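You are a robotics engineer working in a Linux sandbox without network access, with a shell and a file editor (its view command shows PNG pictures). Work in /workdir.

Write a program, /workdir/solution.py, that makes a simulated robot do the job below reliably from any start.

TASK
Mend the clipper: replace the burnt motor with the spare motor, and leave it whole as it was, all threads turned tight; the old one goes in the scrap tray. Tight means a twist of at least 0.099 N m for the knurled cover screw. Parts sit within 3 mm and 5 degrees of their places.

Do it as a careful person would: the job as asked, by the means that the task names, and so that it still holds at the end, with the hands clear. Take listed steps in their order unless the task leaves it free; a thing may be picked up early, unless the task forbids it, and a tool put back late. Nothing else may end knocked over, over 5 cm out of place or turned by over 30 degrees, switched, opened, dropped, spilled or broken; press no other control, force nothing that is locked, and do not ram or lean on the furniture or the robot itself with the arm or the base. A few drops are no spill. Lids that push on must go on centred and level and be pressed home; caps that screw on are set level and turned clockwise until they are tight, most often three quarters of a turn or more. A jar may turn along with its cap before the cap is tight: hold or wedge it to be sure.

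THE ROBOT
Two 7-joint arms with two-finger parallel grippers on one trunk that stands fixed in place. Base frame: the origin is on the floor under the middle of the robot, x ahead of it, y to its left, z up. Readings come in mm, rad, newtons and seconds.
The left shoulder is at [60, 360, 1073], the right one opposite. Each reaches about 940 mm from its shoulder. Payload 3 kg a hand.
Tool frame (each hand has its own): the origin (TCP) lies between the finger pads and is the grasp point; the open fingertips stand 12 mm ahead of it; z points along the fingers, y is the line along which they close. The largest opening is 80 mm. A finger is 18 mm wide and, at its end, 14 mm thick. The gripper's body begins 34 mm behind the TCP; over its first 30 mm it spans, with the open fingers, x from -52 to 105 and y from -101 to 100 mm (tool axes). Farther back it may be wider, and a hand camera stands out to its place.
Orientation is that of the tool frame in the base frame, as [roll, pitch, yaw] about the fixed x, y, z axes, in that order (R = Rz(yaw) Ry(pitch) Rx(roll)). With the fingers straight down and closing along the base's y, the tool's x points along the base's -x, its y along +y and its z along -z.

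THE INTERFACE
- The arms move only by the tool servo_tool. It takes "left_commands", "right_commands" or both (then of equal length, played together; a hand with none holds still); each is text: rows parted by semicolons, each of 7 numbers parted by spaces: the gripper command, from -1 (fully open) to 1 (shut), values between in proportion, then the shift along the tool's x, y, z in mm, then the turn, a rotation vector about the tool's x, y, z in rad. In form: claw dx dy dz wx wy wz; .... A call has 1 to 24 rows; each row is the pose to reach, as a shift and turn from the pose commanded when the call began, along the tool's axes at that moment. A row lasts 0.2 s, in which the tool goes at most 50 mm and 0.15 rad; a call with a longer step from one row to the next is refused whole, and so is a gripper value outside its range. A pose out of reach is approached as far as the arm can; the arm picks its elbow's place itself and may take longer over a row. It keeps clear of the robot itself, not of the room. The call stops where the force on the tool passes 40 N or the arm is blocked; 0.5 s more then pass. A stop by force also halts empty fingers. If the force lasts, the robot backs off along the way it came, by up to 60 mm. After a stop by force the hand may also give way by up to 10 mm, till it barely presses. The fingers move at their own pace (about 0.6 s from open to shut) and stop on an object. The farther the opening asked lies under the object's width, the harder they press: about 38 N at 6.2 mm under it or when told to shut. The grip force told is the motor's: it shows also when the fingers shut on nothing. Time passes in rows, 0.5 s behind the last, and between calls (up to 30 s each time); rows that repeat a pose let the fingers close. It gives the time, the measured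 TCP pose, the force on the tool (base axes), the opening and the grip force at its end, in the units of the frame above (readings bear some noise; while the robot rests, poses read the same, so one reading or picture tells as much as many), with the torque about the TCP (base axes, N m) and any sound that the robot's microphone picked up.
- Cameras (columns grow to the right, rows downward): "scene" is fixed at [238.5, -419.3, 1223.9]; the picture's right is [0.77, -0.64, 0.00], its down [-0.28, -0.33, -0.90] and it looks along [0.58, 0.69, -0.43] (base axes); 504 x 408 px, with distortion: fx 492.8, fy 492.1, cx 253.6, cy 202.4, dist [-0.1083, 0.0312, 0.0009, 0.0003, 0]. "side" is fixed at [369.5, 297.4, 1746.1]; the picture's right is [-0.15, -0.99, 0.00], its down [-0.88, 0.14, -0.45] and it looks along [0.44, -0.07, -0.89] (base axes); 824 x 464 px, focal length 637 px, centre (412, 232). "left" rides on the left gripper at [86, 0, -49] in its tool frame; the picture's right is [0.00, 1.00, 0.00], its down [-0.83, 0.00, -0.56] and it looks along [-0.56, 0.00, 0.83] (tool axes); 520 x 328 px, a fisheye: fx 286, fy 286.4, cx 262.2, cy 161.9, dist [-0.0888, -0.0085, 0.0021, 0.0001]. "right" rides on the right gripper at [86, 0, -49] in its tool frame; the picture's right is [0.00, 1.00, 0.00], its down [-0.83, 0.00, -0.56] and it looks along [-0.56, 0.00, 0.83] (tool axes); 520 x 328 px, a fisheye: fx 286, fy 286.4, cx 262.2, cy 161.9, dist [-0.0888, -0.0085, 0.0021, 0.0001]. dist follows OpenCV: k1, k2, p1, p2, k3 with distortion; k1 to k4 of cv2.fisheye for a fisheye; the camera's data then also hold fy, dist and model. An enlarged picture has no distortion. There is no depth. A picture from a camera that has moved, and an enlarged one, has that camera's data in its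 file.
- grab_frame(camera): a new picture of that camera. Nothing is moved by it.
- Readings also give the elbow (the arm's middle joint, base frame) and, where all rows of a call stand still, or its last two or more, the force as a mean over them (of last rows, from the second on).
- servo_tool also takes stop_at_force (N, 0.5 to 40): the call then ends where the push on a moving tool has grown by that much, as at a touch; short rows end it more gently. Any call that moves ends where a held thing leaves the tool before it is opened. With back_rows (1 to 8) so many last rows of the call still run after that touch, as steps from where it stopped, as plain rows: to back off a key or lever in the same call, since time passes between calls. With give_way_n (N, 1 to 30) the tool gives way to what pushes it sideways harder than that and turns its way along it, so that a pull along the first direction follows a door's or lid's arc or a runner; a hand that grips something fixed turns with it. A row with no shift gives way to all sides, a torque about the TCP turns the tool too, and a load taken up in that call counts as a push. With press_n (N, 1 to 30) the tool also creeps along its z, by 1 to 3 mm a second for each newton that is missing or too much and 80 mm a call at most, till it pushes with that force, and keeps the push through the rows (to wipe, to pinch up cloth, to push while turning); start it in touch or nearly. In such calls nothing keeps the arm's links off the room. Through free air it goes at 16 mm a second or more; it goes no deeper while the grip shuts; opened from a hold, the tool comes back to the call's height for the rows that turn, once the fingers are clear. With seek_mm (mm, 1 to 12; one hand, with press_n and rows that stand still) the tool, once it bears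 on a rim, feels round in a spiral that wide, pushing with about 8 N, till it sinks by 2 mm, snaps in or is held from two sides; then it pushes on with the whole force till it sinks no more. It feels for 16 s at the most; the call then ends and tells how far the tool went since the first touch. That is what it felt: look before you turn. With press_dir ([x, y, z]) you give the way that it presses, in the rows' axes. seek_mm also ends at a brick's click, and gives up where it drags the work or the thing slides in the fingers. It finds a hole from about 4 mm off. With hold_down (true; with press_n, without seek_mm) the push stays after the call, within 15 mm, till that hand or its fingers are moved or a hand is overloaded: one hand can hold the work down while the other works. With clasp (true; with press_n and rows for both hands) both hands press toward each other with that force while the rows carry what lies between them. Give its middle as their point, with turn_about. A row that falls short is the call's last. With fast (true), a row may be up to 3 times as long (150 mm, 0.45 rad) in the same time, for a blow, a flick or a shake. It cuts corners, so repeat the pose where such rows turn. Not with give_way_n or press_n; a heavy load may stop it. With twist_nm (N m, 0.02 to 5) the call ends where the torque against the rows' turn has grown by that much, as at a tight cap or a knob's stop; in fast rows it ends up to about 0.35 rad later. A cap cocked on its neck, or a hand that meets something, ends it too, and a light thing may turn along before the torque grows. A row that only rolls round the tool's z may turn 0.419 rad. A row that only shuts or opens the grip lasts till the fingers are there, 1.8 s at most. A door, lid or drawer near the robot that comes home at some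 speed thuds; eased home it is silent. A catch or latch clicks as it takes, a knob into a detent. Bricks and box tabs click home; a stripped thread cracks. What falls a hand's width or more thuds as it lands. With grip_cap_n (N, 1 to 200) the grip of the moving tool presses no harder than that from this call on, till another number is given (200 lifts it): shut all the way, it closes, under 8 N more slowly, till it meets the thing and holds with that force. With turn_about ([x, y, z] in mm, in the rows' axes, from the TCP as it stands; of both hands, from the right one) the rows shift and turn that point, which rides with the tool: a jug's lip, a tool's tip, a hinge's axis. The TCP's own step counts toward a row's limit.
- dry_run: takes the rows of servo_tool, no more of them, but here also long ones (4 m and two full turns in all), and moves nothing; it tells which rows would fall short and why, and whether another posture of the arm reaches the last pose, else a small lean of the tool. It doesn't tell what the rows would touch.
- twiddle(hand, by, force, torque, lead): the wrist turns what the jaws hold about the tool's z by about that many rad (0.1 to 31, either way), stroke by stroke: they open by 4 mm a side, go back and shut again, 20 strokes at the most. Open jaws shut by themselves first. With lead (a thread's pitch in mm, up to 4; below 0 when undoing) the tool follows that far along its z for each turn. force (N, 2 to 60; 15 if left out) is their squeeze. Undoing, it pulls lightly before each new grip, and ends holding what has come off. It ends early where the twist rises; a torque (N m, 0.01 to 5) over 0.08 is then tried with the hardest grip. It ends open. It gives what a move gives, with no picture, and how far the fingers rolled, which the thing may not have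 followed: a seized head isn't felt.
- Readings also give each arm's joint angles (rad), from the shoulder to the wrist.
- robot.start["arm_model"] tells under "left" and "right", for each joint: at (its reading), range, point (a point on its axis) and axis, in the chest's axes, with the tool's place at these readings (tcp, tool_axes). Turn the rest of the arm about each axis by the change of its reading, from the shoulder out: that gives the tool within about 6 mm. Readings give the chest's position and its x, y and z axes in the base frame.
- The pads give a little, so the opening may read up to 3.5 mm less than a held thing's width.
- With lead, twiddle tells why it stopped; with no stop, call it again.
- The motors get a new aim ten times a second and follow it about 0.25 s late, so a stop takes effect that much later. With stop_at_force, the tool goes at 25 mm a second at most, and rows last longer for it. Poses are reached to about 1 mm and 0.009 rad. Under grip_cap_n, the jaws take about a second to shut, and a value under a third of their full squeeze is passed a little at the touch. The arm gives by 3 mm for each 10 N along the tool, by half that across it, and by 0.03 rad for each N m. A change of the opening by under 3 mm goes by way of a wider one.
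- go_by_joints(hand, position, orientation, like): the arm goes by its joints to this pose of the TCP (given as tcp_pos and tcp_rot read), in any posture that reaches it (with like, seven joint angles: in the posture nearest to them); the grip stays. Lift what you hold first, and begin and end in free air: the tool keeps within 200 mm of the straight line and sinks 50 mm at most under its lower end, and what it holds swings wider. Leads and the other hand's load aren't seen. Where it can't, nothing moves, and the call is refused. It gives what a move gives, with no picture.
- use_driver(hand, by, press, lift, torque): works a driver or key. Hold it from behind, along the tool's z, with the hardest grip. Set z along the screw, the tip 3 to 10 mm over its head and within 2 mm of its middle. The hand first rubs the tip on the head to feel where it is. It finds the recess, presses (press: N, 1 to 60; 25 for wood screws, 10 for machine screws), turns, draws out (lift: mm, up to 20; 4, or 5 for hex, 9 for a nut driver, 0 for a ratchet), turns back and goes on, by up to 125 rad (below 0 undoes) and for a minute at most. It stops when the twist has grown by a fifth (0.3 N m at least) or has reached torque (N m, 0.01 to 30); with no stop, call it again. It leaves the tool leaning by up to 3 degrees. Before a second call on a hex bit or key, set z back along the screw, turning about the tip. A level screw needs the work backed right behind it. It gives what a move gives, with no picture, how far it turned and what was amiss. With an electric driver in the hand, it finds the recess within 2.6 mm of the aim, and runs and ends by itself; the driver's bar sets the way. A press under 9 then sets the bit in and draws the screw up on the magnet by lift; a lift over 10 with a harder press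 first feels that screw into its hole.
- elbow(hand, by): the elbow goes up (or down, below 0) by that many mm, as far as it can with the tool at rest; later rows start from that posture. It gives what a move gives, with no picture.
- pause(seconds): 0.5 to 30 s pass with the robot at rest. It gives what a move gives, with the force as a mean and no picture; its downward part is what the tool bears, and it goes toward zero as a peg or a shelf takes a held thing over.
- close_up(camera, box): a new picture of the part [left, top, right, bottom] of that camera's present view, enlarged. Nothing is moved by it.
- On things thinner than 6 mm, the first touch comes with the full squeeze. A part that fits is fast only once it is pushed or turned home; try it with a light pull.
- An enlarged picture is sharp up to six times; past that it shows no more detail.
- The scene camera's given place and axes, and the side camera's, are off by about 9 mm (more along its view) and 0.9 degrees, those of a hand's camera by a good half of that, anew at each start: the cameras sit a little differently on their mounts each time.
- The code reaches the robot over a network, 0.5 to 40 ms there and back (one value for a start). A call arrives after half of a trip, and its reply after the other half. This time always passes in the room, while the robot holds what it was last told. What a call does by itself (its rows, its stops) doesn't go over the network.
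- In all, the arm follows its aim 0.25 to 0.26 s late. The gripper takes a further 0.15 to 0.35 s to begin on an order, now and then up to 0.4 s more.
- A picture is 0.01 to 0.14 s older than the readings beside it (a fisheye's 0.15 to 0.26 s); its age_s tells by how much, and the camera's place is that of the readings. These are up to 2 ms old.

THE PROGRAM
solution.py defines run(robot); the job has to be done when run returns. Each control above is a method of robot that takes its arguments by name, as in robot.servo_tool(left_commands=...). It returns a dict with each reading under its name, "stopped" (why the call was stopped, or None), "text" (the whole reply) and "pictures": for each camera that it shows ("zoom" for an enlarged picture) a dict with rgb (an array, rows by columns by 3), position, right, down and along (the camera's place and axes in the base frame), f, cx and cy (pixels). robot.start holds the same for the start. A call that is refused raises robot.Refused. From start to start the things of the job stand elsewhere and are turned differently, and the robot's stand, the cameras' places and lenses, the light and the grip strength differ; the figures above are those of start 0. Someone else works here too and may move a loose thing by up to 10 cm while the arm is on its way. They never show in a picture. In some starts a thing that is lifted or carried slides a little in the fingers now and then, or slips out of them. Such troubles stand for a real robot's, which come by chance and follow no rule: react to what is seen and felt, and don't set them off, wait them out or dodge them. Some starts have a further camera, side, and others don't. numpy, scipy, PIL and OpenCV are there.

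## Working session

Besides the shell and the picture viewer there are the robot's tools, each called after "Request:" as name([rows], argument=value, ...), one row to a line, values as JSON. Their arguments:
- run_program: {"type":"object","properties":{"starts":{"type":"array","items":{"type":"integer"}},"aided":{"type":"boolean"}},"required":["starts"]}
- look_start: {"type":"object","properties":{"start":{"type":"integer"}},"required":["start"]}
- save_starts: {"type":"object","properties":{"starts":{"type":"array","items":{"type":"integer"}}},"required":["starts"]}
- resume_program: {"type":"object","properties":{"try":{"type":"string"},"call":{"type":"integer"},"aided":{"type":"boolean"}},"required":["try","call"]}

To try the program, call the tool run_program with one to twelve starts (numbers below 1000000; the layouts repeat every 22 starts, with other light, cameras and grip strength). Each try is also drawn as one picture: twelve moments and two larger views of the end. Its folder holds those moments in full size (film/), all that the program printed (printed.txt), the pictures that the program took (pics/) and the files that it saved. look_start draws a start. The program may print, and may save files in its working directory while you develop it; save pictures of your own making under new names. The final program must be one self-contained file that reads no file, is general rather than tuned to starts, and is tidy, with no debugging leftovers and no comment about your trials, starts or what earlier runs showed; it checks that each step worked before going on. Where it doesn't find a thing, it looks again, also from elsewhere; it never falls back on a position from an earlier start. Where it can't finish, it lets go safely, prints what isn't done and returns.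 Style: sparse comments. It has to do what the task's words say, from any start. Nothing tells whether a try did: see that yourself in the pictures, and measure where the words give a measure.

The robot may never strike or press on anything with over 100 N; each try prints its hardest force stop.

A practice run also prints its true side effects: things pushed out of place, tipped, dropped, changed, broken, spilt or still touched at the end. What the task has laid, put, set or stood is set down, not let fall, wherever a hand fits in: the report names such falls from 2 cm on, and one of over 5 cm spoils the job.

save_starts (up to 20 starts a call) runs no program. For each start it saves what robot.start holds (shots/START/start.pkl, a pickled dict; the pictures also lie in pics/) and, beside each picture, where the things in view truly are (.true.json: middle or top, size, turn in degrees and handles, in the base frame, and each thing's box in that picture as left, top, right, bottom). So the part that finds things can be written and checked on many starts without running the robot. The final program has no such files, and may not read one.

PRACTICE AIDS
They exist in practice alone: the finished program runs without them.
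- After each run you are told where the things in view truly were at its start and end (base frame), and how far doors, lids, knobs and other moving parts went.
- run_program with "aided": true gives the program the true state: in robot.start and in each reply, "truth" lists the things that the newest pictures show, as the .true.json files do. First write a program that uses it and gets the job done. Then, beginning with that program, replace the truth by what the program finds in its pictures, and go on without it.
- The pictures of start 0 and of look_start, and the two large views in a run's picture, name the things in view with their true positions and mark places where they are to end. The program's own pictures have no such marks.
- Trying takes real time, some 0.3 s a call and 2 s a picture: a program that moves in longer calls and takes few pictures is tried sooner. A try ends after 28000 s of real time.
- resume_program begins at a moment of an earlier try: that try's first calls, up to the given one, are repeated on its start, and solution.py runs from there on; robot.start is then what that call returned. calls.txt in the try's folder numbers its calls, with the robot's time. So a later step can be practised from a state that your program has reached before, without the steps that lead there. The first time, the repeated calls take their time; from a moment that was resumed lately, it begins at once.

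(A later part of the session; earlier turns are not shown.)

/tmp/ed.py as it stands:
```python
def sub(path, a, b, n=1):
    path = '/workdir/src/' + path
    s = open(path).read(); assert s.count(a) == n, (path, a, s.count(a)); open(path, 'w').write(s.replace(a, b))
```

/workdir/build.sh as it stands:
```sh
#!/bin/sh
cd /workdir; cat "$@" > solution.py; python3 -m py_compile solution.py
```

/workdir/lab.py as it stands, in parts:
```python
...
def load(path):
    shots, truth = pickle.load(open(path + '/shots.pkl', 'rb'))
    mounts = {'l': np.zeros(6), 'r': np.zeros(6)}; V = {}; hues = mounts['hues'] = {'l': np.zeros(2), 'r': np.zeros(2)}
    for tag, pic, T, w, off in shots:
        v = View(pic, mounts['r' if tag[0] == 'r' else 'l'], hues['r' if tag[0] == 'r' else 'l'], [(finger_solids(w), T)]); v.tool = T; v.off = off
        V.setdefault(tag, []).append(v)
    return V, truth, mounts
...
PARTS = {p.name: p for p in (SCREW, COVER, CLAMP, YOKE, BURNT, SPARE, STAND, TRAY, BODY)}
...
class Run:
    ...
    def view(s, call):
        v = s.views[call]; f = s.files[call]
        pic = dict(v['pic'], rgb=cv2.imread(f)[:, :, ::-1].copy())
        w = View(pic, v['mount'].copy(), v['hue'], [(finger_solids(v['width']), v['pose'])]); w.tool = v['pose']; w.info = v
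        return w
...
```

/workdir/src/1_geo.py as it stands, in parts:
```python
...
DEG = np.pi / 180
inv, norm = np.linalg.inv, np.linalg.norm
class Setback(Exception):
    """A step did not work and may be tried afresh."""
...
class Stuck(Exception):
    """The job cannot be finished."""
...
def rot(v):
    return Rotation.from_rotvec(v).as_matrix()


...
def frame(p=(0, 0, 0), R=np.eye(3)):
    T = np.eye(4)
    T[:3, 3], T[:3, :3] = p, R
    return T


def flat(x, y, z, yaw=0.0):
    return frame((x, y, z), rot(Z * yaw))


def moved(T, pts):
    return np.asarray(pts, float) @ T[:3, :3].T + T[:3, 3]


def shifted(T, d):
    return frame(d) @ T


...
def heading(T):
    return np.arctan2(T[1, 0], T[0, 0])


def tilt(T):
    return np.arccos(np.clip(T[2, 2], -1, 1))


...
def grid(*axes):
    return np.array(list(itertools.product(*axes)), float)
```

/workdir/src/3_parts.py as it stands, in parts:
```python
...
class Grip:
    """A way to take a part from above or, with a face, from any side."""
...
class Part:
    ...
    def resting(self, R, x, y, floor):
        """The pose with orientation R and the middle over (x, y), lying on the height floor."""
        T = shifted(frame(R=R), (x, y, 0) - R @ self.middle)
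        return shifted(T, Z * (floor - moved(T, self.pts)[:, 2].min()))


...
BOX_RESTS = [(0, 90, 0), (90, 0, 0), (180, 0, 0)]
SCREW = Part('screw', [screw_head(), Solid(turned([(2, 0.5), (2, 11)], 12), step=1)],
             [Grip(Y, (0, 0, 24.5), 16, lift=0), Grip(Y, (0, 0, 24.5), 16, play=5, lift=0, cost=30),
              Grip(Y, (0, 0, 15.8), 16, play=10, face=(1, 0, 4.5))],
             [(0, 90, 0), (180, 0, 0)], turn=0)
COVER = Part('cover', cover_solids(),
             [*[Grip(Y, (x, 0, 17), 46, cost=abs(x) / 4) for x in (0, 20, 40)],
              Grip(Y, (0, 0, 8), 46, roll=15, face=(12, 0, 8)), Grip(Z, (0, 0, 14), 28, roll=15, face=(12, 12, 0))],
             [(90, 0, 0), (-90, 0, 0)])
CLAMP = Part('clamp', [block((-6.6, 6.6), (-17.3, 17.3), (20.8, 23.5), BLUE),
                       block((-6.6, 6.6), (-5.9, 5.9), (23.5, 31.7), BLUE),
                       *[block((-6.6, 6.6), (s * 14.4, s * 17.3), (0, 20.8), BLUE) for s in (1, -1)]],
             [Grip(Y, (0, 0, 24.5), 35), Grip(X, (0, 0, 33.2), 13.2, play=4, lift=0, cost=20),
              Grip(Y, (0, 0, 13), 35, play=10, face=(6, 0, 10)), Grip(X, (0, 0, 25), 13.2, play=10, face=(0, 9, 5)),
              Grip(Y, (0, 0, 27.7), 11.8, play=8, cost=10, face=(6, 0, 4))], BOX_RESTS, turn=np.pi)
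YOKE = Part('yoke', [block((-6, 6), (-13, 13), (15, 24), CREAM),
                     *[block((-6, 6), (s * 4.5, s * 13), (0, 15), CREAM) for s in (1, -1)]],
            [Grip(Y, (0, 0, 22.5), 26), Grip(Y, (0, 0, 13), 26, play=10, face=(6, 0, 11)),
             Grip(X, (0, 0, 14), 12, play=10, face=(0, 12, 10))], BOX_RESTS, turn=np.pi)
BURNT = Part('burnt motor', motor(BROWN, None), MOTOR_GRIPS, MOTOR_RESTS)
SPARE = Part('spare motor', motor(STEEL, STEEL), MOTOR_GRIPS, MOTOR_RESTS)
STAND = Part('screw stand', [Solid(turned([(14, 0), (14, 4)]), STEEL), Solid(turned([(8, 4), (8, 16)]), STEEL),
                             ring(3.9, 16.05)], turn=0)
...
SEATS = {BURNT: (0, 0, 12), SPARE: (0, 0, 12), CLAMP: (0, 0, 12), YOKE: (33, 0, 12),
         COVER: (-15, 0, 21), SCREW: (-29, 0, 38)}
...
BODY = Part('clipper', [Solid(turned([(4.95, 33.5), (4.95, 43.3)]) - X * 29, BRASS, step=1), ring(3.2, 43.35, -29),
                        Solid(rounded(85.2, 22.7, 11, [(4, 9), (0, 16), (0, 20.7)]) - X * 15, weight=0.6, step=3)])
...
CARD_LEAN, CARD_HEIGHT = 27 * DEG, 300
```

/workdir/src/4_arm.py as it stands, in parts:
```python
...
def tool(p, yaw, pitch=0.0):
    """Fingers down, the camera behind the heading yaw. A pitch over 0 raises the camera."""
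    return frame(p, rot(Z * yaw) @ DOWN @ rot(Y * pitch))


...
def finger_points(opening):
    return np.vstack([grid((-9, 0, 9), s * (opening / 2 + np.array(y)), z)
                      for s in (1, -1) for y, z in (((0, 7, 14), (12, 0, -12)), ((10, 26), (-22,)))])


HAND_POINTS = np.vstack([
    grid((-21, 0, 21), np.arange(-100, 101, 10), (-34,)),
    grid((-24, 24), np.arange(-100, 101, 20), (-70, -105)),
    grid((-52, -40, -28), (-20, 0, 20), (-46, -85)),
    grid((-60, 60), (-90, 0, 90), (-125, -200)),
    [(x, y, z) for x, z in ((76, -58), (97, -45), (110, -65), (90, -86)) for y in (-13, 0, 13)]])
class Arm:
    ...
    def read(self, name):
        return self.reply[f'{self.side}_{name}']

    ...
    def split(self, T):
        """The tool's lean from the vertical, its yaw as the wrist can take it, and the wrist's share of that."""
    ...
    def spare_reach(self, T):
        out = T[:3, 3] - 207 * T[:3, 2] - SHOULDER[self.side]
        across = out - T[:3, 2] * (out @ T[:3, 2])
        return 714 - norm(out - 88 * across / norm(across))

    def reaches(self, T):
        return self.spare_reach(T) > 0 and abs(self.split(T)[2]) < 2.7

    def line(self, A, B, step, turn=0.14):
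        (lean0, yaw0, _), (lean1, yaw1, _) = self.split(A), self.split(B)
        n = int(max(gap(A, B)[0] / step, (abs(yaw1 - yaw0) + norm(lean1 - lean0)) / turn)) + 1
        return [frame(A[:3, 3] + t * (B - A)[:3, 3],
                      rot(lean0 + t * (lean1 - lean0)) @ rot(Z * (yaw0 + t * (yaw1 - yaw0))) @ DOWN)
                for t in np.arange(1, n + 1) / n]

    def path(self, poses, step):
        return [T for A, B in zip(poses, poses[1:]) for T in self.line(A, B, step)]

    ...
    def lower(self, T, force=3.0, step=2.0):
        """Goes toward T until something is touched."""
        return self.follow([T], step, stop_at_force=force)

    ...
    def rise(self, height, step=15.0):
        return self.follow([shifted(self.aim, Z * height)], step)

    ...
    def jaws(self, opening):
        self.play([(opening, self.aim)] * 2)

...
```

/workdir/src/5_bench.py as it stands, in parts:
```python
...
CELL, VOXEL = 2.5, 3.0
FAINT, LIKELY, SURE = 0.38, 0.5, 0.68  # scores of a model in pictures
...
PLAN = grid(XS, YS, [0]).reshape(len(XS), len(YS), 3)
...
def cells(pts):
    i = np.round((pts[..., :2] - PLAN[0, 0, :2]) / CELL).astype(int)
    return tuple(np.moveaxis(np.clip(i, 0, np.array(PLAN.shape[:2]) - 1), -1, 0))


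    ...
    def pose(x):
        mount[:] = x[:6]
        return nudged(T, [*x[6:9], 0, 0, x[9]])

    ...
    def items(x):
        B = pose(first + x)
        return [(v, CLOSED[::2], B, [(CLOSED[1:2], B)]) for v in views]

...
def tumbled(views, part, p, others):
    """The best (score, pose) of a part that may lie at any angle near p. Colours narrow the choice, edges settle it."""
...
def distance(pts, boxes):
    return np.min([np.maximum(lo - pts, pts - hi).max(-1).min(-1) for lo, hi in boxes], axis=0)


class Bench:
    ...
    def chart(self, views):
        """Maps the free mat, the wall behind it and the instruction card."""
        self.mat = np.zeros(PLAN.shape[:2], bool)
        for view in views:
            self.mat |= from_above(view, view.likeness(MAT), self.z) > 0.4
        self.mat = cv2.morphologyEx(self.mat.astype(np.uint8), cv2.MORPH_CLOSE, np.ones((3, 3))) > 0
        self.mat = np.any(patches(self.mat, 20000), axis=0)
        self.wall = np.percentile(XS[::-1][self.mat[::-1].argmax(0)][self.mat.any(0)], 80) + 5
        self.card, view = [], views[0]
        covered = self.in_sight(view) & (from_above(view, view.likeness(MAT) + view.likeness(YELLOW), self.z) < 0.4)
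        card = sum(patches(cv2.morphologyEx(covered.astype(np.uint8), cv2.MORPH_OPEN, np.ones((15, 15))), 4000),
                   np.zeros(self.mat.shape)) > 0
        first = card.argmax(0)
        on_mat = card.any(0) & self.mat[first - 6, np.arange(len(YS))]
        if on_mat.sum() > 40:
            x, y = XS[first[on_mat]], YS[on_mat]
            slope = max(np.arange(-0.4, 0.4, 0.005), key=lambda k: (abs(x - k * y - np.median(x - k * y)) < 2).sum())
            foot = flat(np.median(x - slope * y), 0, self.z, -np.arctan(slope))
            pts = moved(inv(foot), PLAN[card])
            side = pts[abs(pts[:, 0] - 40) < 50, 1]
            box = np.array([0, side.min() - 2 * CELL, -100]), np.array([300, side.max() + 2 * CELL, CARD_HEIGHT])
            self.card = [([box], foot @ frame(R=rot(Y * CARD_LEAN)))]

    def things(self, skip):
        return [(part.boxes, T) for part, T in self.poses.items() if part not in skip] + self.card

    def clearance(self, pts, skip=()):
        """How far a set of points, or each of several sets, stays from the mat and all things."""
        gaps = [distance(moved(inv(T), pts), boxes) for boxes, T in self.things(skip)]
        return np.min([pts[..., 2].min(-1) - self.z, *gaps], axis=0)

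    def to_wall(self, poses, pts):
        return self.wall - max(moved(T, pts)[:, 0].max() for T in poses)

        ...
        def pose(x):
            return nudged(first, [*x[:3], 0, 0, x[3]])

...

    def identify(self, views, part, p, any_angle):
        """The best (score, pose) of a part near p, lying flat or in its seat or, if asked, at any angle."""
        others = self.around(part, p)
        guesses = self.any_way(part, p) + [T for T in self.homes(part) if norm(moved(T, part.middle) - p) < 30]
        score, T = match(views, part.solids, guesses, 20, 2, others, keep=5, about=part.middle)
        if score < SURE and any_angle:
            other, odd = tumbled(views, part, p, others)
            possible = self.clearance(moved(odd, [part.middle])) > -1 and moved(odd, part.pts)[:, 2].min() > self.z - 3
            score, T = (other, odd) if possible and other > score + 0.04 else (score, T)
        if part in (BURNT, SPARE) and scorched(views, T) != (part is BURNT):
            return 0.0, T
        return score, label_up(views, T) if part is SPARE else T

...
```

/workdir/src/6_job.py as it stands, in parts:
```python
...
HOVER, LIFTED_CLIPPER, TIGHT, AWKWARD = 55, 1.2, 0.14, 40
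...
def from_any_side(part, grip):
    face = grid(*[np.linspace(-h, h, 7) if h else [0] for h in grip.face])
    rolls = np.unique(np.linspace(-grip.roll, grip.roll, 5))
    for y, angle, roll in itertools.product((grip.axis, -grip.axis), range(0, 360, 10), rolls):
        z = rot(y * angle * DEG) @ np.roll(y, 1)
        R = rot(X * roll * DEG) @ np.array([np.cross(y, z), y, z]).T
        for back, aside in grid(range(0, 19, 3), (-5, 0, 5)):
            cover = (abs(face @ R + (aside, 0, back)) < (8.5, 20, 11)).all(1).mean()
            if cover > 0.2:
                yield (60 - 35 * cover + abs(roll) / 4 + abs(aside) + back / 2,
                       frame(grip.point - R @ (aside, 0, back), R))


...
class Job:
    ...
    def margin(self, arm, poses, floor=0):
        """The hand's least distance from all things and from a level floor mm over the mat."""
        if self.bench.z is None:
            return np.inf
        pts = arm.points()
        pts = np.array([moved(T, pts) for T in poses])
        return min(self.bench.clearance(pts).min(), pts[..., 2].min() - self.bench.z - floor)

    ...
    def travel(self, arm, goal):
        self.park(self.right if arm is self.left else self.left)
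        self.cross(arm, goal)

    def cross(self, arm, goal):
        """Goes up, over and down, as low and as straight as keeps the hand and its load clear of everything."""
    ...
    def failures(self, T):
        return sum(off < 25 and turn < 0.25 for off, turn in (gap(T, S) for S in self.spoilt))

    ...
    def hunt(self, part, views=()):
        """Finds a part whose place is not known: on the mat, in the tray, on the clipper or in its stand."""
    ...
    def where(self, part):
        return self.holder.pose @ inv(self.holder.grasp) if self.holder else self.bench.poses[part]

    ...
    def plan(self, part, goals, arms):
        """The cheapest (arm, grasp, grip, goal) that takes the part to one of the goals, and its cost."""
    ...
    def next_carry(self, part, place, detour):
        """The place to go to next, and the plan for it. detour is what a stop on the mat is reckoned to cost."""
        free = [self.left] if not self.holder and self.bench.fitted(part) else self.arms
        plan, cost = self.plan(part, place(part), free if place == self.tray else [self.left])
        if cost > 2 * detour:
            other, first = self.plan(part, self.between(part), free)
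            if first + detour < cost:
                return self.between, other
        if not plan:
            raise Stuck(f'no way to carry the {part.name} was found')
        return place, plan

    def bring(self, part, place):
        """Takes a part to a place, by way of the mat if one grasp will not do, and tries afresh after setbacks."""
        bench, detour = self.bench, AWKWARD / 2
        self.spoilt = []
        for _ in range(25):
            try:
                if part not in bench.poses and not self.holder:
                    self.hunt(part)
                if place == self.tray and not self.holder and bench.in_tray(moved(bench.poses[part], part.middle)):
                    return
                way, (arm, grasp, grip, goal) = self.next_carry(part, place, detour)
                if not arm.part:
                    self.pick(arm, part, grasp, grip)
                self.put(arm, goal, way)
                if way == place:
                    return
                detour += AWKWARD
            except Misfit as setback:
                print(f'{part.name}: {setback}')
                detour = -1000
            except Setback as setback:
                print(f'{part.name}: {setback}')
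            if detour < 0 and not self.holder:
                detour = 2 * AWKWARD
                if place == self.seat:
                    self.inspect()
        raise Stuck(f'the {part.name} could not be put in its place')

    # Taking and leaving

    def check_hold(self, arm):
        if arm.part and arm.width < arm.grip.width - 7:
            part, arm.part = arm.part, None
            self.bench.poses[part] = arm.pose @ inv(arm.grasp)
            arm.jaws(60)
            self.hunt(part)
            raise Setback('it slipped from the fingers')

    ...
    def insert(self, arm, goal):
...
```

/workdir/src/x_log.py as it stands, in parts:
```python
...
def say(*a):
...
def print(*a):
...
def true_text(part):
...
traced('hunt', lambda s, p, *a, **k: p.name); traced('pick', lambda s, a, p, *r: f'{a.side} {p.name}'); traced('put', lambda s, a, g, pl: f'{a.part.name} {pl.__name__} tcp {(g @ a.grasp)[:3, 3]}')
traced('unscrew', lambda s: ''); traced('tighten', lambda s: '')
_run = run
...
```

View /workdir/v/a.png

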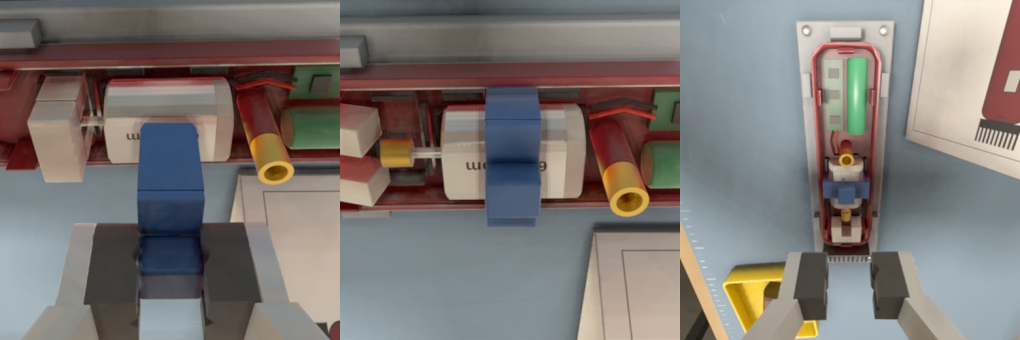

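```bash
cd /workdir; cat > /tmp/e4.py <<'E'
import sys; sys.path.insert(0, '/tmp')
from ed import sub
sub('5_bench.py', '''            foot = flat(np.median(x - slope * y), 0, self.z, -np.arctan(slope))
            pts = moved(inv(foot), PLAN[card])
            side = pts[abs(pts[:, 0] - 40) < 50, 1]
            box = np.array([0, side.min() - 2 * CELL, -100]), np.array([300, side.max() + 2 * CELL, CARD_HEIGHT])
            self.card = [([box], foot @ frame(R=rot(Y * CARD_LEAN)))]
''', '''            T = flat(np.median(x - slope * y), 0, self.z, -np.arctan(slope)) @ frame(R=rot(Y * CARD_LEAN))
            eye, pts = moved(inv(T), view.eye), moved(inv(T), PLAN[card] + Z * self.z)
            on_card = eye + (pts - eye) * eye[0] / (eye[0] - pts[:, :1])
            side = on_card[abs(on_card[:, 2] - 40) < 50, 1]
            box = np.array([0, side.min() - CELL, -100]), np.array([300, side.max() + CELL, CARD_HEIGHT])
            self.card = [([box], T)]
''')
E
python3 /tmp/e4.py; cat > /tmp/t37.py <<'E'
from lab import *
import json
for d in sorted(glob.glob('runs/03[123]_start*'), key=lambda d:int(d.split('start')[1])%22):
    run, s = int(d[5:8]), int(d.split('start')[1])
    R = Run(run, s)
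    z, poses, card, mat = pickle.load(open(d+'/bench.pkl','rb'))
    cs = [c for c in R.views if R.files[c].endswith('left.png')][:2]
    mount = [v['mount'] for c, v in R.views.items() if v['side'] == 'left'][-1]
    V = [R.view(c) for c in cs]
    for v in V: v.mount = mount; v.mat_hue = [v['hue'] for v in R.views.values() if v['side'] == 'left'][-1]
    b = Bench(); b.z = z; b.poses = {PARTS[n]: poses[n] for n in ('clipper', 'cover', 'screw')}; b.chart(V)
    t = next((v['truth']['leaflet'] for v in R.views.values() if 'leaflet' in v['truth']), None)
    if t is None:
        t = next((q for f in glob.glob(f'shots/{s%22}/pics/*.true.json') for q in json.load(open(f))['things'] if q['name'] == 'leaflet'), None)
    c = moved(flat(*t['centre'], t['yaw'] * DEG), [t['size'][0] / 2, -t['size'][1] / 2, 0]) if t else np.zeros(3)
    new, old = [[moved(C, [0, box[0][1], 0])[:2] for (box,), C in k][0] for k in (b.card, card)]
    print(s % 22, s, 'true', c[:2].round(), 'new', (new - c[:2]).round(), 'old', (old - c[:2]).round(), 'wall', b.wall - poses['clipper'][0, 3].round())
E
./py /tmp/t37.py
```

```text
0 22 true [846. 302.] new [  0. -14.] old [ 0. -7.] wall 247.5
0 66 true [846. 302.] new [  3. -14.] old [ 3. -7.] wall 252.5
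1 23 true [845. 276.] new [ 2. -4.] old [ 2. -9.] wall 250.0
1 45 true [845. 276.] new [ 4. -3.] old [ 4. -7.] wall 252.5
1 67 true [845. 276.] new [ 2. -5.] old [  2. -10.] wall 250.0
2 68 true [721. 244.] new [ 3. -4.] old [ 3. -8.] wall 250.0
2 24 true [721. 244.] new [ 2. -6.] old [ 2. -9.] wall 252.5
3 69 true [795. 207.] new [ 3. -4.] old [  3. -15.] wall 252.5
3 25 true [795. 207.] new [ 2. -6.] old [  2. -17.] wall 250.0
4 70 true [746. 189.] new [ 3. -5.] old [  4. -19.] wall 250.0
4 26 true [746. 189.] new [ 4. -4.] old [  4. -17.] wall 252.5
5 71 true [750. 247.] new [ 6. -4.] old [ 6. -8.] wall 252.5
5 27 true [750. 248.] new [ 4. -5.] old [ 4. -6.] wall 252.5
6 28 true [849. 250.] new [ 6. -5.] old [ 6. -9.] wall 252.5
6 72 true [849. 249.] new [ 5. -4.] old [ 5. -9.] wall 252.5
7 29 true [842. 250.] new [ 0. -3.] old [  2. -12.] wall 250.0
7 73 true [842. 250.] new [ 1. -4.] old [  2. -13.] wall 252.5
8 74 true [840. 136.] new [ 0. -7.] old [ -0. -24.] wall 250.0
8 30 true [840. 136.] new [ 0. -3.] old [ -0. -19.] wall 250.0
8 52 true [840. 136.] new [ 2. -6.] old [  2. -24.] wall 247.5
9 31 true [829. 239.] new [-1. -1.] old [-1. -4.] wall 253.0
9 53 true [829. 239.] new [ 2. -7.] old [ 1. -9.] wall 250.0
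9 75 true [829. 239.] new [ 2. -7.] old [ 2. -8.] wall 252.5
10 32 true [745. 254.] new [ 3. -6.] old [ 3. -8.] wall 250.0
11 33 true [740. 196.] new [ 2. -5.] old [  2. -18.] wall 250.0
12 34 true [841. 250.] new [ 6. -4.] old [ 6. -4.] wall 255.0
12 56 true [841. 250.] new [ 4. -7.] old [ 4. -7.] wall 251.5
13 35 true [723. 185.] new [ 4. -5.] old [  4. -18.] wall 252.5
14 36 true [718. 234.] new [ 4. -5.] old [  4. -11.] wall 252.5
15 37 true [792. 210.] new [ 4. -5.] old [  4. -13.] wall 252.5
16 38 true [642. 210.] new [ 2. -6.] old [  1. -17.] wall 250.0
16 82 true [642. 210.] new [ 2. -4.] old [  2. -15.] wall 252.5
17 39 true [890. 340.] new [  3. -22.] old [ 3. -5.] wall 255.0
17 83 true [890. 340.] new [  0. -24.] old [ 1. -6.] wall 250.0
18 40 true [800. 208.] new [ 4. -6.] old [  4. -13.] wall 250.0
19 41 true [844. 290.] new [ 6. -7.] old [ 6. -7.] wall 252.5
```

```bash
cd /workdir; cat > /tmp/e5.py <<'E'
import sys; sys.path.insert(0, '/tmp')
from ed import sub
sub('5_bench.py', '''            T = flat(np.median(x - slope * y), 0, self.z, -np.arctan(slope)) @ frame(R=rot(Y * CARD_LEAN))
            eye, pts = moved(inv(T), view.eye), moved(inv(T), PLAN[card] + Z * self.z)
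            on_card = eye + (pts - eye) * eye[0] / (eye[0] - pts[:, :1])
            side = on_card[abs(on_card[:, 2] - 40) < 50, 1]
            box = np.array([0, side.min() - CELL, -100]), np.array([300, side.max() + CELL, CARD_HEIGHT])
            self.card = [([box], T)]
''', '''            T = flat(np.median(x - slope * y) - CELL, 0, self.z, -np.arctan(slope)) @ frame(R=rot(Y * CARD_LEAN))
            eye, pts = moved(inv(T), view.eye), moved(inv(T), PLAN[card] + Z * self.z)
            pts = pts[pts[:, 0] < 80]
            # Its ends show either as the edges of its face or as those of its foot.
            spans = pts[:, 1], eye[1] + (pts[:, 1] - eye[1]) * eye[0] / (eye[0] - pts[:, 0])
            lo, hi = max(map(np.min, spans)) - CELL, min(map(np.max, spans)) + CELL
            self.card = [([(np.array([0, lo, -100]), np.array([300, hi, CARD_HEIGHT]))], T)]
''')
sub('3_parts.py', "[Grip(Y, (0, 0, 24.5), 35), Grip(X, (0, 0, 33.2), 13.2, play=4, lift=0, cost=20),\n",
    "[Grip(Y, (0, 0, 24.5), 35), *[Grip(Y, (x, 0, 24.5), 35, cost=12) for x in (-5, 5)],\n              Grip(X, (0, 0, 31), 13.2, cost=20), ".rstrip(' ') + "\n")
sub('5_bench.py', '''        if score < SURE and any_angle:
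            other, odd = tumbled(views, part, p, others)
            possible = self.clearance(moved(odd, [part.middle])) > -1 and moved(odd, part.pts)[:, 2].min() > self.z - 3
            score, T = (other, odd) if possible and other > score + 0.04 else (score, T)
''', '''        score *= self.possible(part, T)
        if score < SURE and any_angle:
            other, odd = tumbled(views, part, p, others)
            score, T = (other, odd) if self.possible(part, odd) and other > score + 0.04 else (score, T)
''')
sub('5_bench.py', "    def identify(self, views, part, p, any_angle):", '''    def possible(self, part, T):
        """Whether a part at T would be clear of the mat and of other things, roughly."""
        return self.clearance(moved(T, [part.middle])) > -5 and moved(T, part.pts)[:, 2].min() > self.z - 3

    def identify(self, views, part, p, any_angle):''')
E
python3 /tmp/e5.py; sed -i 's/^    print(s % 22, s.*/    print(s % 22, (new - c[:2]).round(), end=" ")/' /tmp/t37.py; ./py /tmp/t37.py; echo; cat > /tmp/t38.py <<'E'
from lab import *
class Rb: start = pickle.load(open('/workdir/shots/0/start.pkl', 'rb'))
z, poses, card, mat = pickle.load(open('runs/033_start74/bench.pkl', 'rb'))
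for edge in (112, 125, 129, 133):
    job = Job(Rb); b = job.bench; b.z, b.mat = z, mat; b.wall = 1040
    b.card = [([(np.array([0, edge, -100]), np.array([300, 560, 300]))], flat(838, 0, z) @ frame(R=rot(Y * CARD_LEAN)))]
    B = poses['clipper']; b.poses = {BODY: B, STAND: poses['screw stand'], **{p: B @ frame(SEATS[p]) for p in (BURNT, YOKE, CLAMP)}}
    for part in (CLAMP, BURNT):
        r, c = job.plan(part, job.mat(part), [job.left]); T = b.poses[part] @ r[1]
        print(edge, part.name, round(c), r[1][:3, 3], r[2].width, 'lean', (job.left.split(T)[0] / DEG).round(), 'hand', b.clearance(moved(T, HAND_POINTS), [part]).round(1), 'reach', job.left.spare_reach(T).round())
        del b.poses[part]
E
./py /tmp/t38.py
```

```text
0 [-2. -4.] 0 [ 0. -4.] 1 [-1. -5.] 1 [ 1. -3.] 1 [-1. -5.] 2 [ 0. -4.] 2 [-1. -6.] 3 [ 0. -4.] 3 [-0. -6.] 4 [ 1. -5.] 4 [ 1. -4.] 5 [ 3. -4.] 5 [ 2. -3.] 6 [ 3. -5.] 6 [ 2. -4.] 7 [-2. -2.] 7 [-1. -4.] 8 [-2. -7.] 8 [-2. -3.] 8 [-0. -6.] 9 [-3. -1.] 9 [-1. -7.] 9 [-1. -6.] 10 [ 0. -5.] 11 [-0. -4.] 12 [ 3. -2.] 12 [ 2. -4.] 13 [ 1. -4.] 14 [ 1. -4.] 15 [ 1. -5.] 16 [-1. -6.] 16 [-1. -4.] 17 [ 1. -2.] 17 [-2. -4.] 18 [ 1. -6.] 19 [ 3. -5.] 
112 clamp 104 [ 7.53  0.   26.9 ] 35 lean [10. -0.  0.] hand 0.5 reach 8.0
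112 burnt motor 122 [20.  0. 22.] 27 lean [-0.  0.  0.] hand 3.8 reach 16.0
125 clamp 25 [ 0.   0.  24.5] 35 lean [10. -0.  0.] hand 5.9 reach 11.0
125 burnt motor 37 [ 0.  0. 22.] 27 lean [10. -0.  0.] hand 5.9 reach 11.0
129 clamp 13 [ 0.   0.  24.5] 35 lean [10. -0.  0.] hand 9.9 reach 11.0
129 burnt motor 25 [ 0.  0. 22.] 27 lean [10. -0.  0.] hand 9.9 reach 11.0
133 clamp 12 [ 0.   0.  24.5] 35 lean [10. -0.  0.] hand 13.8 reach 11.0
133 burnt motor 25 [ 0.  0. 22.] 27 lean [10. -0.  0.] hand 13.8 reach 11.0
```

```bash
cd /workdir; cat > /tmp/t39.py <<'E'
# offline: can the planner get a fallen part back to its place?
from lab import *
import types
part = PARTS[sys.argv[1]]; N = int(sys.argv[2]); rng = np.random.default_rng(int(sys.argv[3]))
robot = types.SimpleNamespace(start=pickle.load(open('/workdir/shots/0/start.pkl', 'rb')))
def settle(part, T, z):
    R = T[:3, :3]; u = R[2]
    if part in (SPARE, BURNT) and tilt(T) > 0.66 and u[0] < 0.88:
        v = u * (0, 1, 1) / norm(u * (0, 1, 1))
        if abs(v[2]) > 0.74: v = Z * np.sign(v[2])
    else:
        ups = [r[2] for r in part.rests] + [-r[2] for r in part.rests[1:] if part is not SCREW and abs(r[2, 2]) < .5]
        if part is SCREW: ups = [Z, -Z, u * (1, 1, 0) / max(norm(u * (1, 1, 0)), 1e-9)]
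        v = max(ups, key=lambda v: v @ u + 0.1 * (v[2] < 0.5))
    w = np.cross(R @ v, Z); R2 = rot(w / max(norm(w), 1e-9) * np.arcsin(min(norm(w), 1))) @ R
    m = moved(T, part.middle); return part.resting(R2, m[0], m[1], z)
dirs = sorted(glob.glob('runs/033_start*'))
for k in range(N):
    d = dirs[rng.integers(len(dirs))]; z, P, card, mat = pickle.load(open(d + '/bench.pkl', 'rb'))
    j = Job(robot); b = j.bench; b.z, b.card, b.mat = z, card, mat
    b.card = [([(lo + (0, 6, 0), hi)], T) for ((lo, hi),), T in card]
    b.poses = {PARTS[n]: T for n, T in P.items() if n in ('clipper', 'screw stand', 'scrap tray')}; B = b.poses[BODY]; b.wall = B[0, 3] + 250
    if part is SCREW: b.poses[COVER] = B @ frame(SEATS[COVER])
    while True:
        if part in (SPARE, BURNT):
            roll = rng.choice([0, 180, rng.uniform(50, 130) * rng.choice([-1, 1])], p=[.45, .35, .2]); R = rot(X * roll * DEG)
        elif part is SCREW: R = part.rests[rng.choice(3, p=[.15, .65, .2])]
        else: R = part.rests[rng.choice(4, p=[.2, .6, .1, .1])]
        R = rot(Z * rng.uniform(0, 6.3)) @ R
        p = moved(B, (rng.uniform(*{SCREW: (-210, 0), SPARE: (-60, 150), BURNT: (-60, 150)}.get(part, (-150, 80))), rng.uniform(-90, 85), 0)); T = part.resting(R, p[0], p[1], z)
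        c = min(distance(moved(inv(Q) @ T, part.pts), bx) for bx, Q in b.things([]))
        if 0 < c < 25: break
    b.poses[part] = T; txt = f'L{int(d[14:]) % 22} {moved(inv(B)@T, part.middle).round()} yaw {heading(inv(B)@T)/DEG:.0f} tilt {tilt(T)/DEG:.0f} gap {c:.0f}:'; detour = AWKWARD / 2; t = time.time()
    place = j.tray if part is BURNT else j.seat
    try:
        for n in range(7):
            way, (arm, g, grip, goal) = j.next_carry(part, place, detour)
            txt += f' {arm.side[0]}{"XYZ"[grip.axis.argmax()]}>{tilt(goal)/DEG:.0f}'
            if way == place: txt += ' DONE'; break
            b.poses[part] = settle(part, goal, z); detour += AWKWARD * (tilt(goal) < 0.01)
    except Stuck as e: txt += ' STUCK'
    print(txt, f'{time.time()-t:.0f}s', flush=True)
E
(timeout 550 ./py /tmp/t39.py screw 24 0 > /tmp/o1.txt 2>&1; timeout 250 ./py /tmp/t39.py clamp 12 0 > /tmp/o3.txt 2>&1) & (timeout 270 ./py /tmp/t39.py yoke 14 0 > /tmp/o2.txt 2>&1; timeout 290 ./py /tmp/t39.py "spare motor" 14 0 > /tmp/o4.txt 2>&1); sleep 5; tail -n 30 /tmp/o1.txt /tmp/o2.txt /tmp/o3.txt /tmp/o4.txt | sed 's/  */ /g'
```

```text
==> /tmp/o1.txt <==
L16 [-145. -5. 8.] yaw -80 tilt 90 gap 8: lY>0 DONE 1s
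L7 [-135. 10. 10.] yaw 68 tilt 180 gap 12: STUCK 1s
L3 [-128. 66. 8.] yaw -148 tilt 90 gap 3: STUCK 1s
L3 [-115. 49. 8.] yaw 144 tilt 90 gap 9: STUCK 1s
L8 [-69. -55. 8.] yaw -162 tilt 90 gap 15: STUCK 1s
L2 [-6. 66. 10.] yaw 143 tilt 180 gap 25: lY>180 lY>180 lY>180 lY>180 lY>180 lY>180 lY>180 9s
L4 [-42. 72. 8.] yaw 174 tilt 90 gap 19: STUCK 1s
L9 [-117. 73. 8.] yaw -75 tilt 90 gap 7: STUCK 1s
L8 [-204. 36. 8.] yaw -48 tilt 90 gap 7: STUCK 1s
L0 [-196. -30. 10.] yaw 34 tilt 0 gap 17: lY>0 DONE 0s
L2 [-125. 69. 10.] yaw 142 tilt 180 gap 3: STUCK 1s
L5 [-123. 55. 10.] yaw 27 tilt 0 gap 11: lY>0 DONE 0s
L1 [-120. -4. 10.] yaw -133 tilt 0 gap 3: lY>0 DONE 0s
L0 [-145. -43. 10.] yaw 10 tilt 180 gap 22: lY>180 lY>180 lY>180 lY>180 lY>180 lY>180 lY>180 11s
L6 [-25. 52. 8.] yaw 156 tilt 90 gap 12: STUCK 0s
L16 [-69. -56. 8.] yaw 158 tilt 90 gap 12: STUCK 1s
L7 [-127. 63. 8.] yaw 122 tilt 90 gap 1: STUCK 0s
L6 [-88. -55. 8.] yaw 124 tilt 90 gap 10: lY>90 lY>0 DONE 2s
L8 [-1. 47. 8.] yaw -152 tilt 90 gap 2: STUCK 0s
L9 [-134. -17. 8.] yaw 172 tilt 90 gap 9: STUCK 1s
L5 [-210. 40. 10.] yaw -123 tilt 0 gap 14: lY>0 DONE 0s
L6 [-62. 54. 10.] yaw 140 tilt 180 gap 13: STUCK 1s
L0 [-148. 44. 10.] yaw -17 tilt 180 gap 7: STUCK 1s
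L17 [-66. 54. 10.] yaw 67 tilt 0 gap 13: STUCK 1s

==> /tmp/o2.txt <==
L16 [-61. -66. 6.] yaw -21 tilt 90 gap 17: lY>23 lY>0 DONE 4s
L7 [-95. 63. 13.] yaw 15 tilt 90 gap 17: lX>11 lY>0 DONE 4s
L0 [-46. 49. 6.] yaw 144 tilt 90 gap 0: STUCK 1s
L0 [-57. -55. 6.] yaw 109 tilt 90 gap 7: lY>23 lY>0 DONE 2s
L17 [ 5. -55. 6.] yaw -162 tilt 90 gap 6: STUCK 1s
L1 [74. 66. 12.] yaw 144 tilt 180 gap 19: lX>160 lY>103 lY>11 lY>0 DONE 18s
L4 [34. 72. 6.] yaw 174 tilt 90 gap 24: lY>46 lY>11 lY>0 DONE 4s
L9 [ 54. -50. 6.] yaw 177 tilt 90 gap 4: STUCK 1s
L1 [-23. 52. 6.] yaw -58 tilt 90 gap 2: STUCK 1s
L1 [-55. 53. 6.] yaw -166 tilt 90 gap 5: STUCK 1s
L9 [-57. 69. 13.] yaw 143 tilt 90 gap 23: STUCK 1s
L7 [-54. 55. 12.] yaw 27 tilt 0 gap 8: lY>0 DONE 2s
L1 [-108. 64. 12.] yaw -156 tilt 180 gap 0: lX>160 lY>103 lY>11 lY>0 DONE 17s
L0 [-93. -65. 6.] yaw 41 tilt 90 gap 15: lY>46 lY>11 lY>0 DONE 3s

==> /tmp/o3.txt <==
L16 [-61. -66. 7.] yaw -21 tilt 90 gap 11: lY>11 lY>0 DONE 6s
L7 [-95. 63. 17.] yaw 15 tilt 90 gap 13: lX>11 lY>0 DONE 7s
L0 [-57. -55. 7.] yaw 109 tilt 90 gap 5: lY>23 lY>0 DONE 3s
L0 [-49. 77. 7.] yaw 65 tilt 90 gap 22: STUCK 1s
L2 [18. 72. 16.] yaw 131 tilt 180 gap 23: lY>126 lY>11 lY>0 DONE 15s
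L5 [74. 66. 16.] yaw 144 tilt 180 gap 15: lY>103 lY>11 lY>0 DONE 17s
L4 [34. 72. 7.] yaw 174 tilt 90 gap 20: lY>46 lY>11 lY>0 DONE 6s
L9 [-48. 73. 7.] yaw -75 tilt 90 gap 23: lY>23 lY>0 DONE 2s
L8 [-135. -30. 16.] yaw 34 tilt 0 gap 6: lY>0 lY>0 DONE 4s
L0 [-98. -68. 7.] yaw 51 tilt 90 gap 18: lY>46 lY>11 lY>0 DONE 5s
L9 [-57. 69. 17.] yaw 143 tilt 90 gap 20: STUCK 2s
L3 [-54. 55. 16.] yaw 27 tilt 0 gap 4: lX>0 lY>0 DONE 2s

==> /tmp/o4.txt <==
L16 [111. 70. 10.] yaw 96 tilt 0 gap 7: lY>0 DONE 8s
L6 [146. 30. 10.] yaw 90 tilt 0 gap 20: lY>0 DONE 0s
L7 [136. -27. 10.] yaw 51 tilt 180 gap 4: rX>103 lX>34 lY>0 DONE 26s
L8 [22. 66. 10.] yaw -148 tilt 180 gap 10: STUCK 9s
L3 [-18. -74. 10.] yaw -124 tilt 0 gap 10: lY>0 DONE 0s
L7 [140. -3. 13.] yaw -111 tilt 58 gap 13: rX>34 lY>0 DONE 6s
L7 [141. -64. 13.] yaw 85 tilt 51 gap 20: rX>0 lY>0 DONE 5s
L6 [136. -83. 10.] yaw -110 tilt 180 gap 20: rX>103 lX>34 lY>0 DONE 22s
L3 [117. -78. 13.] yaw 114 tilt 91 gap 18: rX>11 lY>0 DONE 9s
L7 [27. 53. 10.] yaw -165 tilt 180 gap 5: lX>115 lX>46 lX>0 lY>0 DONE 22s
L9 [122. -80. 13.] yaw 136 tilt 72 gap 24: rX>0 lY>0 DONE 8s
L8 [23. 69. 10.] yaw 151 tilt 180 gap 10: STUCK 9s
L8 [ 50. -74. 10.] yaw -80 tilt 0 gap 11: lY>0 lY>0 DONE 5s
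L6 [145. 13. 10.] yaw 9 tilt 0 gap 4: lY>0 DONE 0s
```

```bash
cd /workdir; cat > /tmp/e6.py <<'E'
import sys; sys.path.insert(0, '/tmp')
from ed import sub
sub('3_parts.py', '''              Grip(Y, (0, 0, 15.8), 16, play=10, face=(1, 0, 4.5))],
''', '''              *[Grip(rot(Z * yaw * DEG) @ Y, (0, 0, 15.8), 16, play=10, face=(0, 0, 4.5)) for yaw in range(0, 180, 30)],
              Grip(Z, (0, 0, 10.7), 20, play=10, cost=10, face=(1.4, 1.4, 0))],
''')
sub('3_parts.py', '''             Grip(X, (0, 0, 14), 12, play=10, face=(0, 12, 10))], BOX_RESTS''',
 '''             Grip(X, (0, 0, 14), 12, play=10, face=(0, 12, 10)), Grip(Z, (0, 0, 12), 24, play=10, face=(6, 8, 0))],
            BOX_RESTS''')
sub('6_job.py', "        z = rot(y * angle * DEG) @ np.roll(y, 1)\n", "        z = rot(y * angle * DEG) @ (X if y[2] else Z)\n")
sub('6_job.py', '''        if not plan:
            raise Stuck(f'no way to carry the {part.name} was found')
        return place, plan
''', '''        if not plan:
            if self.holder or not self.shove(part):
                raise Stuck(f'no way to carry the {part.name} was found')
            self.hunt(part)
            raise Setback('it had to be pushed clear')
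        return place, plan

    def shoves(self, arm, part):
        """Yields (merit, first tool pose, last tool pose) of straight pushes with the shut fingers."""
        bench, T = self.bench, self.bench.poses[part]
        skin, middle, room = moved(T, part.skin), moved(T, part.middle), bench.room(part)
        hand = np.vstack([HAND_POINTS, finger_points(0)])
        least = min(bench.clearance(skin + Z * 2, [part]), 1) - 1
        for way, turn, pitch, height in grid(range(0, 360, 15), range(0, 360, 90), (0, -20, 20), (3, 8)):
            yaw = heading(bench.poses[BODY]) + way * DEG
            d, first = rot(Z * yaw) @ X, tool(0 * Z, yaw + turn * DEG, pitch * DEG)
            tips = moved(first, finger_points(0))
            reach = (tips[tips[:, 2] < tips[:, 2].min() + np.ptp(skin[:, 2])] @ d).max()
            first[:3, 3] = middle + d * (((skin - middle) @ d).min() - reach - 4)
            first[2, 3] = skin[:, 2].min() + height - tips[:, 2].min()
            for length in range(0, 200, 10):
                last, there = shifted(first, d * length), skin + d * max(length - 4, 0)
                if not (arm.reaches(last) and arm.reaches(shifted(last, Z * 40)) and bench.to_wall([last], hand) > 0
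                        and bench.clearance(moved(last, hand), [part]) > 1 and bench.clearance(there + Z * 2, [part]) > least):
                    break
                gain = min(room[cells(there)].min(), 45) - room[cells(skin)].min()
                if gain > 5:
                    yield gain - length / 10 - abs(pitch) / 5 - height / 3 - 10 * self.failures(first), first, last

    def shove(self, part):
        """Pushes a part that cannot be taken where it lies toward the open mat, if there is a way."""
        for arm in self.arms:
            _, first, last = max(self.shoves(arm, part), key=lambda f: f[0], default=(0, None, None))
            if first is not None:
                self.spoilt.append(first)
                arm.opening = 0
                self.travel(arm, shifted(first, Z * 30))
                arm.settle(shifted(first, Z * 30))
                if not arm.lower(first, 3, 2):
                    self.bench.poses[part] = shifted(self.bench.poses[part], (last - first)[:3, 3])
                    arm.lower(last, 4, 4)
                arm.rise(40)
                arm.opening = 60
                return True
''')
E
python3 /tmp/e6.py; python3 - <<'E'
s = open('/tmp/t39.py').read()
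s = s.replace("""            way, (arm, g, grip, goal) = j.next_carry(part, place, detour)
""", """            try: way, (arm, g, grip, goal) = j.next_carry(part, place, detour)
            except Setback: continue
""").replace("dirs = sorted", """def shove(self, part):
    global txt
    for arm in self.arms:
        m, first, last = max(self.shoves(arm, part), key=lambda f: f[0], default=(0, None, None))
        if first is not None:
            d = (last - first)[:3, 3]; self.bench.poses[part] = shifted(self.bench.poses[part], d * (1 - 4 / norm(d))); txt += f' shove{arm.side[0]}{d[:2].round()}'; return True
Job.shove = shove; Job.hunt = lambda *a: None
dirs = sorted""")
open('/tmp/t39.py', 'w').write(s)
E
(timeout 550 ./py /tmp/t39.py screw 24 0 > /tmp/o1.txt 2>&1) & (timeout 200 ./py /tmp/t39.py yoke 11 0 > /tmp/o2.txt 2>&1; timeout 290 ./py /tmp/t39.py "spare motor" 12 0 > /tmp/o4.txt 2>&1); wait; tail -n 30 /tmp/o1.txt /tmp/o2.txt /tmp/o4.txt | sed 's/  */ /g'
```

```text
==> /tmp/o1.txt <==
L16 [-145. -5. 8.] yaw -80 tilt 90 gap 8: lY>0 DONE 3s
L7 [-135. 10. 10.] yaw 68 tilt 180 gap 12: lY>136 lY>113 lY>0 DONE 12s
L3 [-128. 66. 8.] yaw -148 tilt 90 gap 3: STUCK 3s
L3 [-115. 49. 8.] yaw 144 tilt 90 gap 9: shovel[-0. 20.] shovel[-49. 183.] lZ>90 lY>0 DONE 12s
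L8 [-69. -55. 8.] yaw -162 tilt 90 gap 15: lZ>90 lY>0 DONE 5s
L2 [-6. 66. 10.] yaw 143 tilt 180 gap 25: lY>124 lY>90 lY>0 DONE 10s
L4 [-42. 72. 8.] yaw 174 tilt 90 gap 19: shovel[10. 0.] STUCK 6s
L9 [-117. 73. 8.] yaw -75 tilt 90 gap 7: STUCK 2s
L8 [-204. 36. 8.] yaw -48 tilt 90 gap 7: STUCK 3s
L0 [-196. -30. 10.] yaw 34 tilt 0 gap 17: lY>0 DONE 0s
L2 [-125. 69. 10.] yaw 142 tilt 180 gap 3: STUCK 5s
L5 [-123. 55. 10.] yaw 27 tilt 0 gap 11: lY>0 DONE 0s
L1 [-120. -4. 10.] yaw -133 tilt 0 gap 3: lY>0 DONE 0s
L0 [-145. -43. 10.] yaw 10 tilt 180 gap 22: lY>101 lY>0 DONE 6s
L6 [-25. 52. 8.] yaw 156 tilt 90 gap 12: STUCK 2s
L16 [-69. -56. 8.] yaw 158 tilt 90 gap 12: lZ>90 lY>0 DONE 6s
L7 [-127. 63. 8.] yaw 122 tilt 90 gap 1: STUCK 3s
L6 [-88. -55. 8.] yaw 124 tilt 90 gap 10: lZ>90 lY>0 DONE 4s
L8 [-1. 47. 8.] yaw -152 tilt 90 gap 2: STUCK 2s
L9 [-134. -17. 8.] yaw 172 tilt 90 gap 9: lZ>90 lY>0 DONE 6s
L5 [-210. 40. 10.] yaw -123 tilt 0 gap 14: lY>0 DONE 0s
L6 [-62. 54. 10.] yaw 140 tilt 180 gap 13: lY>159 lY>113 lY>0 DONE 10s
L0 [-148. 44. 10.] yaw -17 tilt 180 gap 7: lY>159 lY>101 lY>0 DONE 11s
L17 [-66. 54. 10.] yaw 67 tilt 0 gap 13: lY>0 DONE 5s

==> /tmp/o2.txt <==
L16 [-61. -66. 6.] yaw -21 tilt 90 gap 17: lY>23 lY>0 DONE 5s
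L7 [-95. 63. 13.] yaw 15 tilt 90 gap 17: lX>11 lY>0 DONE 4s
L0 [-46. 49. 6.] yaw 144 tilt 90 gap 0: shovel[ 36. -135.] lZ>90 lY>11 lY>0 DONE 7s
L0 [-57. -55. 6.] yaw 109 tilt 90 gap 7: lY>23 lY>0 DONE 2s
L17 [ 5. -55. 6.] yaw -162 tilt 90 gap 6: lZ>90 lY>11 lY>0 DONE 5s
L1 [74. 66. 12.] yaw 144 tilt 180 gap 19: lX>160 lY>103 lY>11 lY>0 DONE 19s
L4 [34. 72. 6.] yaw 174 tilt 90 gap 24: lY>46 lY>11 lY>0 DONE 6s
L9 [ 54. -50. 6.] yaw 177 tilt 90 gap 4: lZ>90 lY>11 lY>0 DONE 4s
L1 [-23. 52. 6.] yaw -58 tilt 90 gap 2: shovel[ -0. -180.] rY>11 lY>0 DONE 4s
L1 [-55. 53. 6.] yaw -166 tilt 90 gap 5: lZ>90 lY>11 lY>0 DONE 4s
L9 [-57. 69. 13.] yaw 143 tilt 90 gap 23: lZ>69 lX>11 lY>0 DONE 10s

==> /tmp/o4.txt <==
L16 [111. 70. 10.] yaw 96 tilt 0 gap 7: lY>0 DONE 7s
L6 [146. 30. 10.] yaw 90 tilt 0 gap 20: lY>0 DONE 0s
L7 [136. -27. 10.] yaw 51 tilt 180 gap 4: rX>103 lX>34 lY>0 DONE 25s
L8 [22. 66. 10.] yaw -148 tilt 180 gap 10: STUCK 10s
L3 [-18. -74. 10.] yaw -124 tilt 0 gap 10: lY>0 DONE 0s
L7 [140. -3. 13.] yaw -111 tilt 58 gap 13: rX>34 lY>0 DONE 6s
L7 [141. -64. 13.] yaw 85 tilt 51 gap 20: rX>0 lY>0 DONE 5s
L6 [136. -83. 10.] yaw -110 tilt 180 gap 20: rX>103 lX>34 lY>0 DONE 23s
L3 [117. -78. 13.] yaw 114 tilt 91 gap 18: rX>11 lY>0 DONE 9s
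L7 [27. 53. 10.] yaw -165 tilt 180 gap 5: lX>115 lX>46 lX>0 lY>0 DONE 21s
L9 [122. -80. 13.] yaw 136 tilt 72 gap 24: rX>0 lY>0 DONE 10s
L8 [23. 69. 10.] yaw 151 tilt 180 gap 10: STUCK 9s
```

```bash
cd /workdir; cat > src/x_fall.py <<'E'


# ---- practice harness: small parts let fall on their usual way ----
_steps, _put = Job.steps, Job.put
def fall_steps(self):
    steps = _steps(self); self.rng = np.random.default_rng(int(abs(self.left.pose[0, 3]) * 1000) + 1)
    self.victims = {(SCREW, 'stand'), (SCREW, 'seat'), ((YOKE, CLAMP)[self.rng.integers(2)], ('mat', 'seat')[self.rng.integers(2)])}
    return steps
def fall_put(self, arm, goal, place):
    if (arm.part, place.__name__) in self.victims:
        self.victims.remove((arm.part, place.__name__)); part = arm.part; A, B = arm.pose, shifted(goal, Z * 30) @ arm.grasp
        G = arm.line(A, B, 5); G = G[int(self.rng.uniform(0.0, 0.99) * len(G))]
        while self.margin(arm, [G], 20) < 14: G = shifted(G, Z * 3)
        self.travel(arm, G); say('DROP', part.name, (inv(self.bench.poses[BODY]) @ self.where(part))[:3, 3])
        arm.jaws(arm.width + 8); arm.jaws(0)
        try: self.check_hold(arm)
        finally:
            if part in self.bench.poses: say('FOUND', moved(inv(self.bench.poses[BODY]) @ self.bench.poses[part], part.middle), moved(self.bench.poses[part], part.middle), f'{heading(self.bench.poses[part]) / DEG:.0f} {tilt(self.bench.poses[part]) / DEG:.0f}', true_text(part))
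    return _put(self, arm, goal, place)
Job.steps, Job.put = fall_steps, fall_put
E
sed -i "s/^traced('unscrew', lambda s: '')/traced('shove', lambda s, p: p.name); traced('unscrew', lambda s: '')/" src/x_log.py; ./build.sh src/[0-9]_*.py src/x_log.py src/x_fall.py; python3 mock.py 8 2>&1 | tail -8
```

```text
clamp        83 left z37 lean 10: [695. 188. 778.] yaw -90 reach 127 hand 23 -> [790. 103. 790.] yaw -90 reach 11 hand 1 5.7s
clamp        4 left z24 lean 0: [695. 190. 766.] yaw -90 reach 136 hand 30 -> [695.  40. 766.] yaw -90 reach 83 hand 22 
clamp        83 left z37 lean 10: [695.  38. 778.] yaw -90 reach 68 hand 34 -> [790. 103. 790.] yaw -90 reach 11 hand 1 5.2s
cover        13 left z17 lean 0: [695. 285. 759.] yaw -90 reach 152 hand 24 -> [790.  80. 780.] yaw -90 reach 14 hand 11 
screw        1 left z24 lean 0: [800. 280. 772.] yaw -16 reach 51 hand 16 -> [790. 134. 808.] yaw -60 reach 35 hand 11 1.9s
arc -50 50
The clipper is mended.
calls 272 time 456
```

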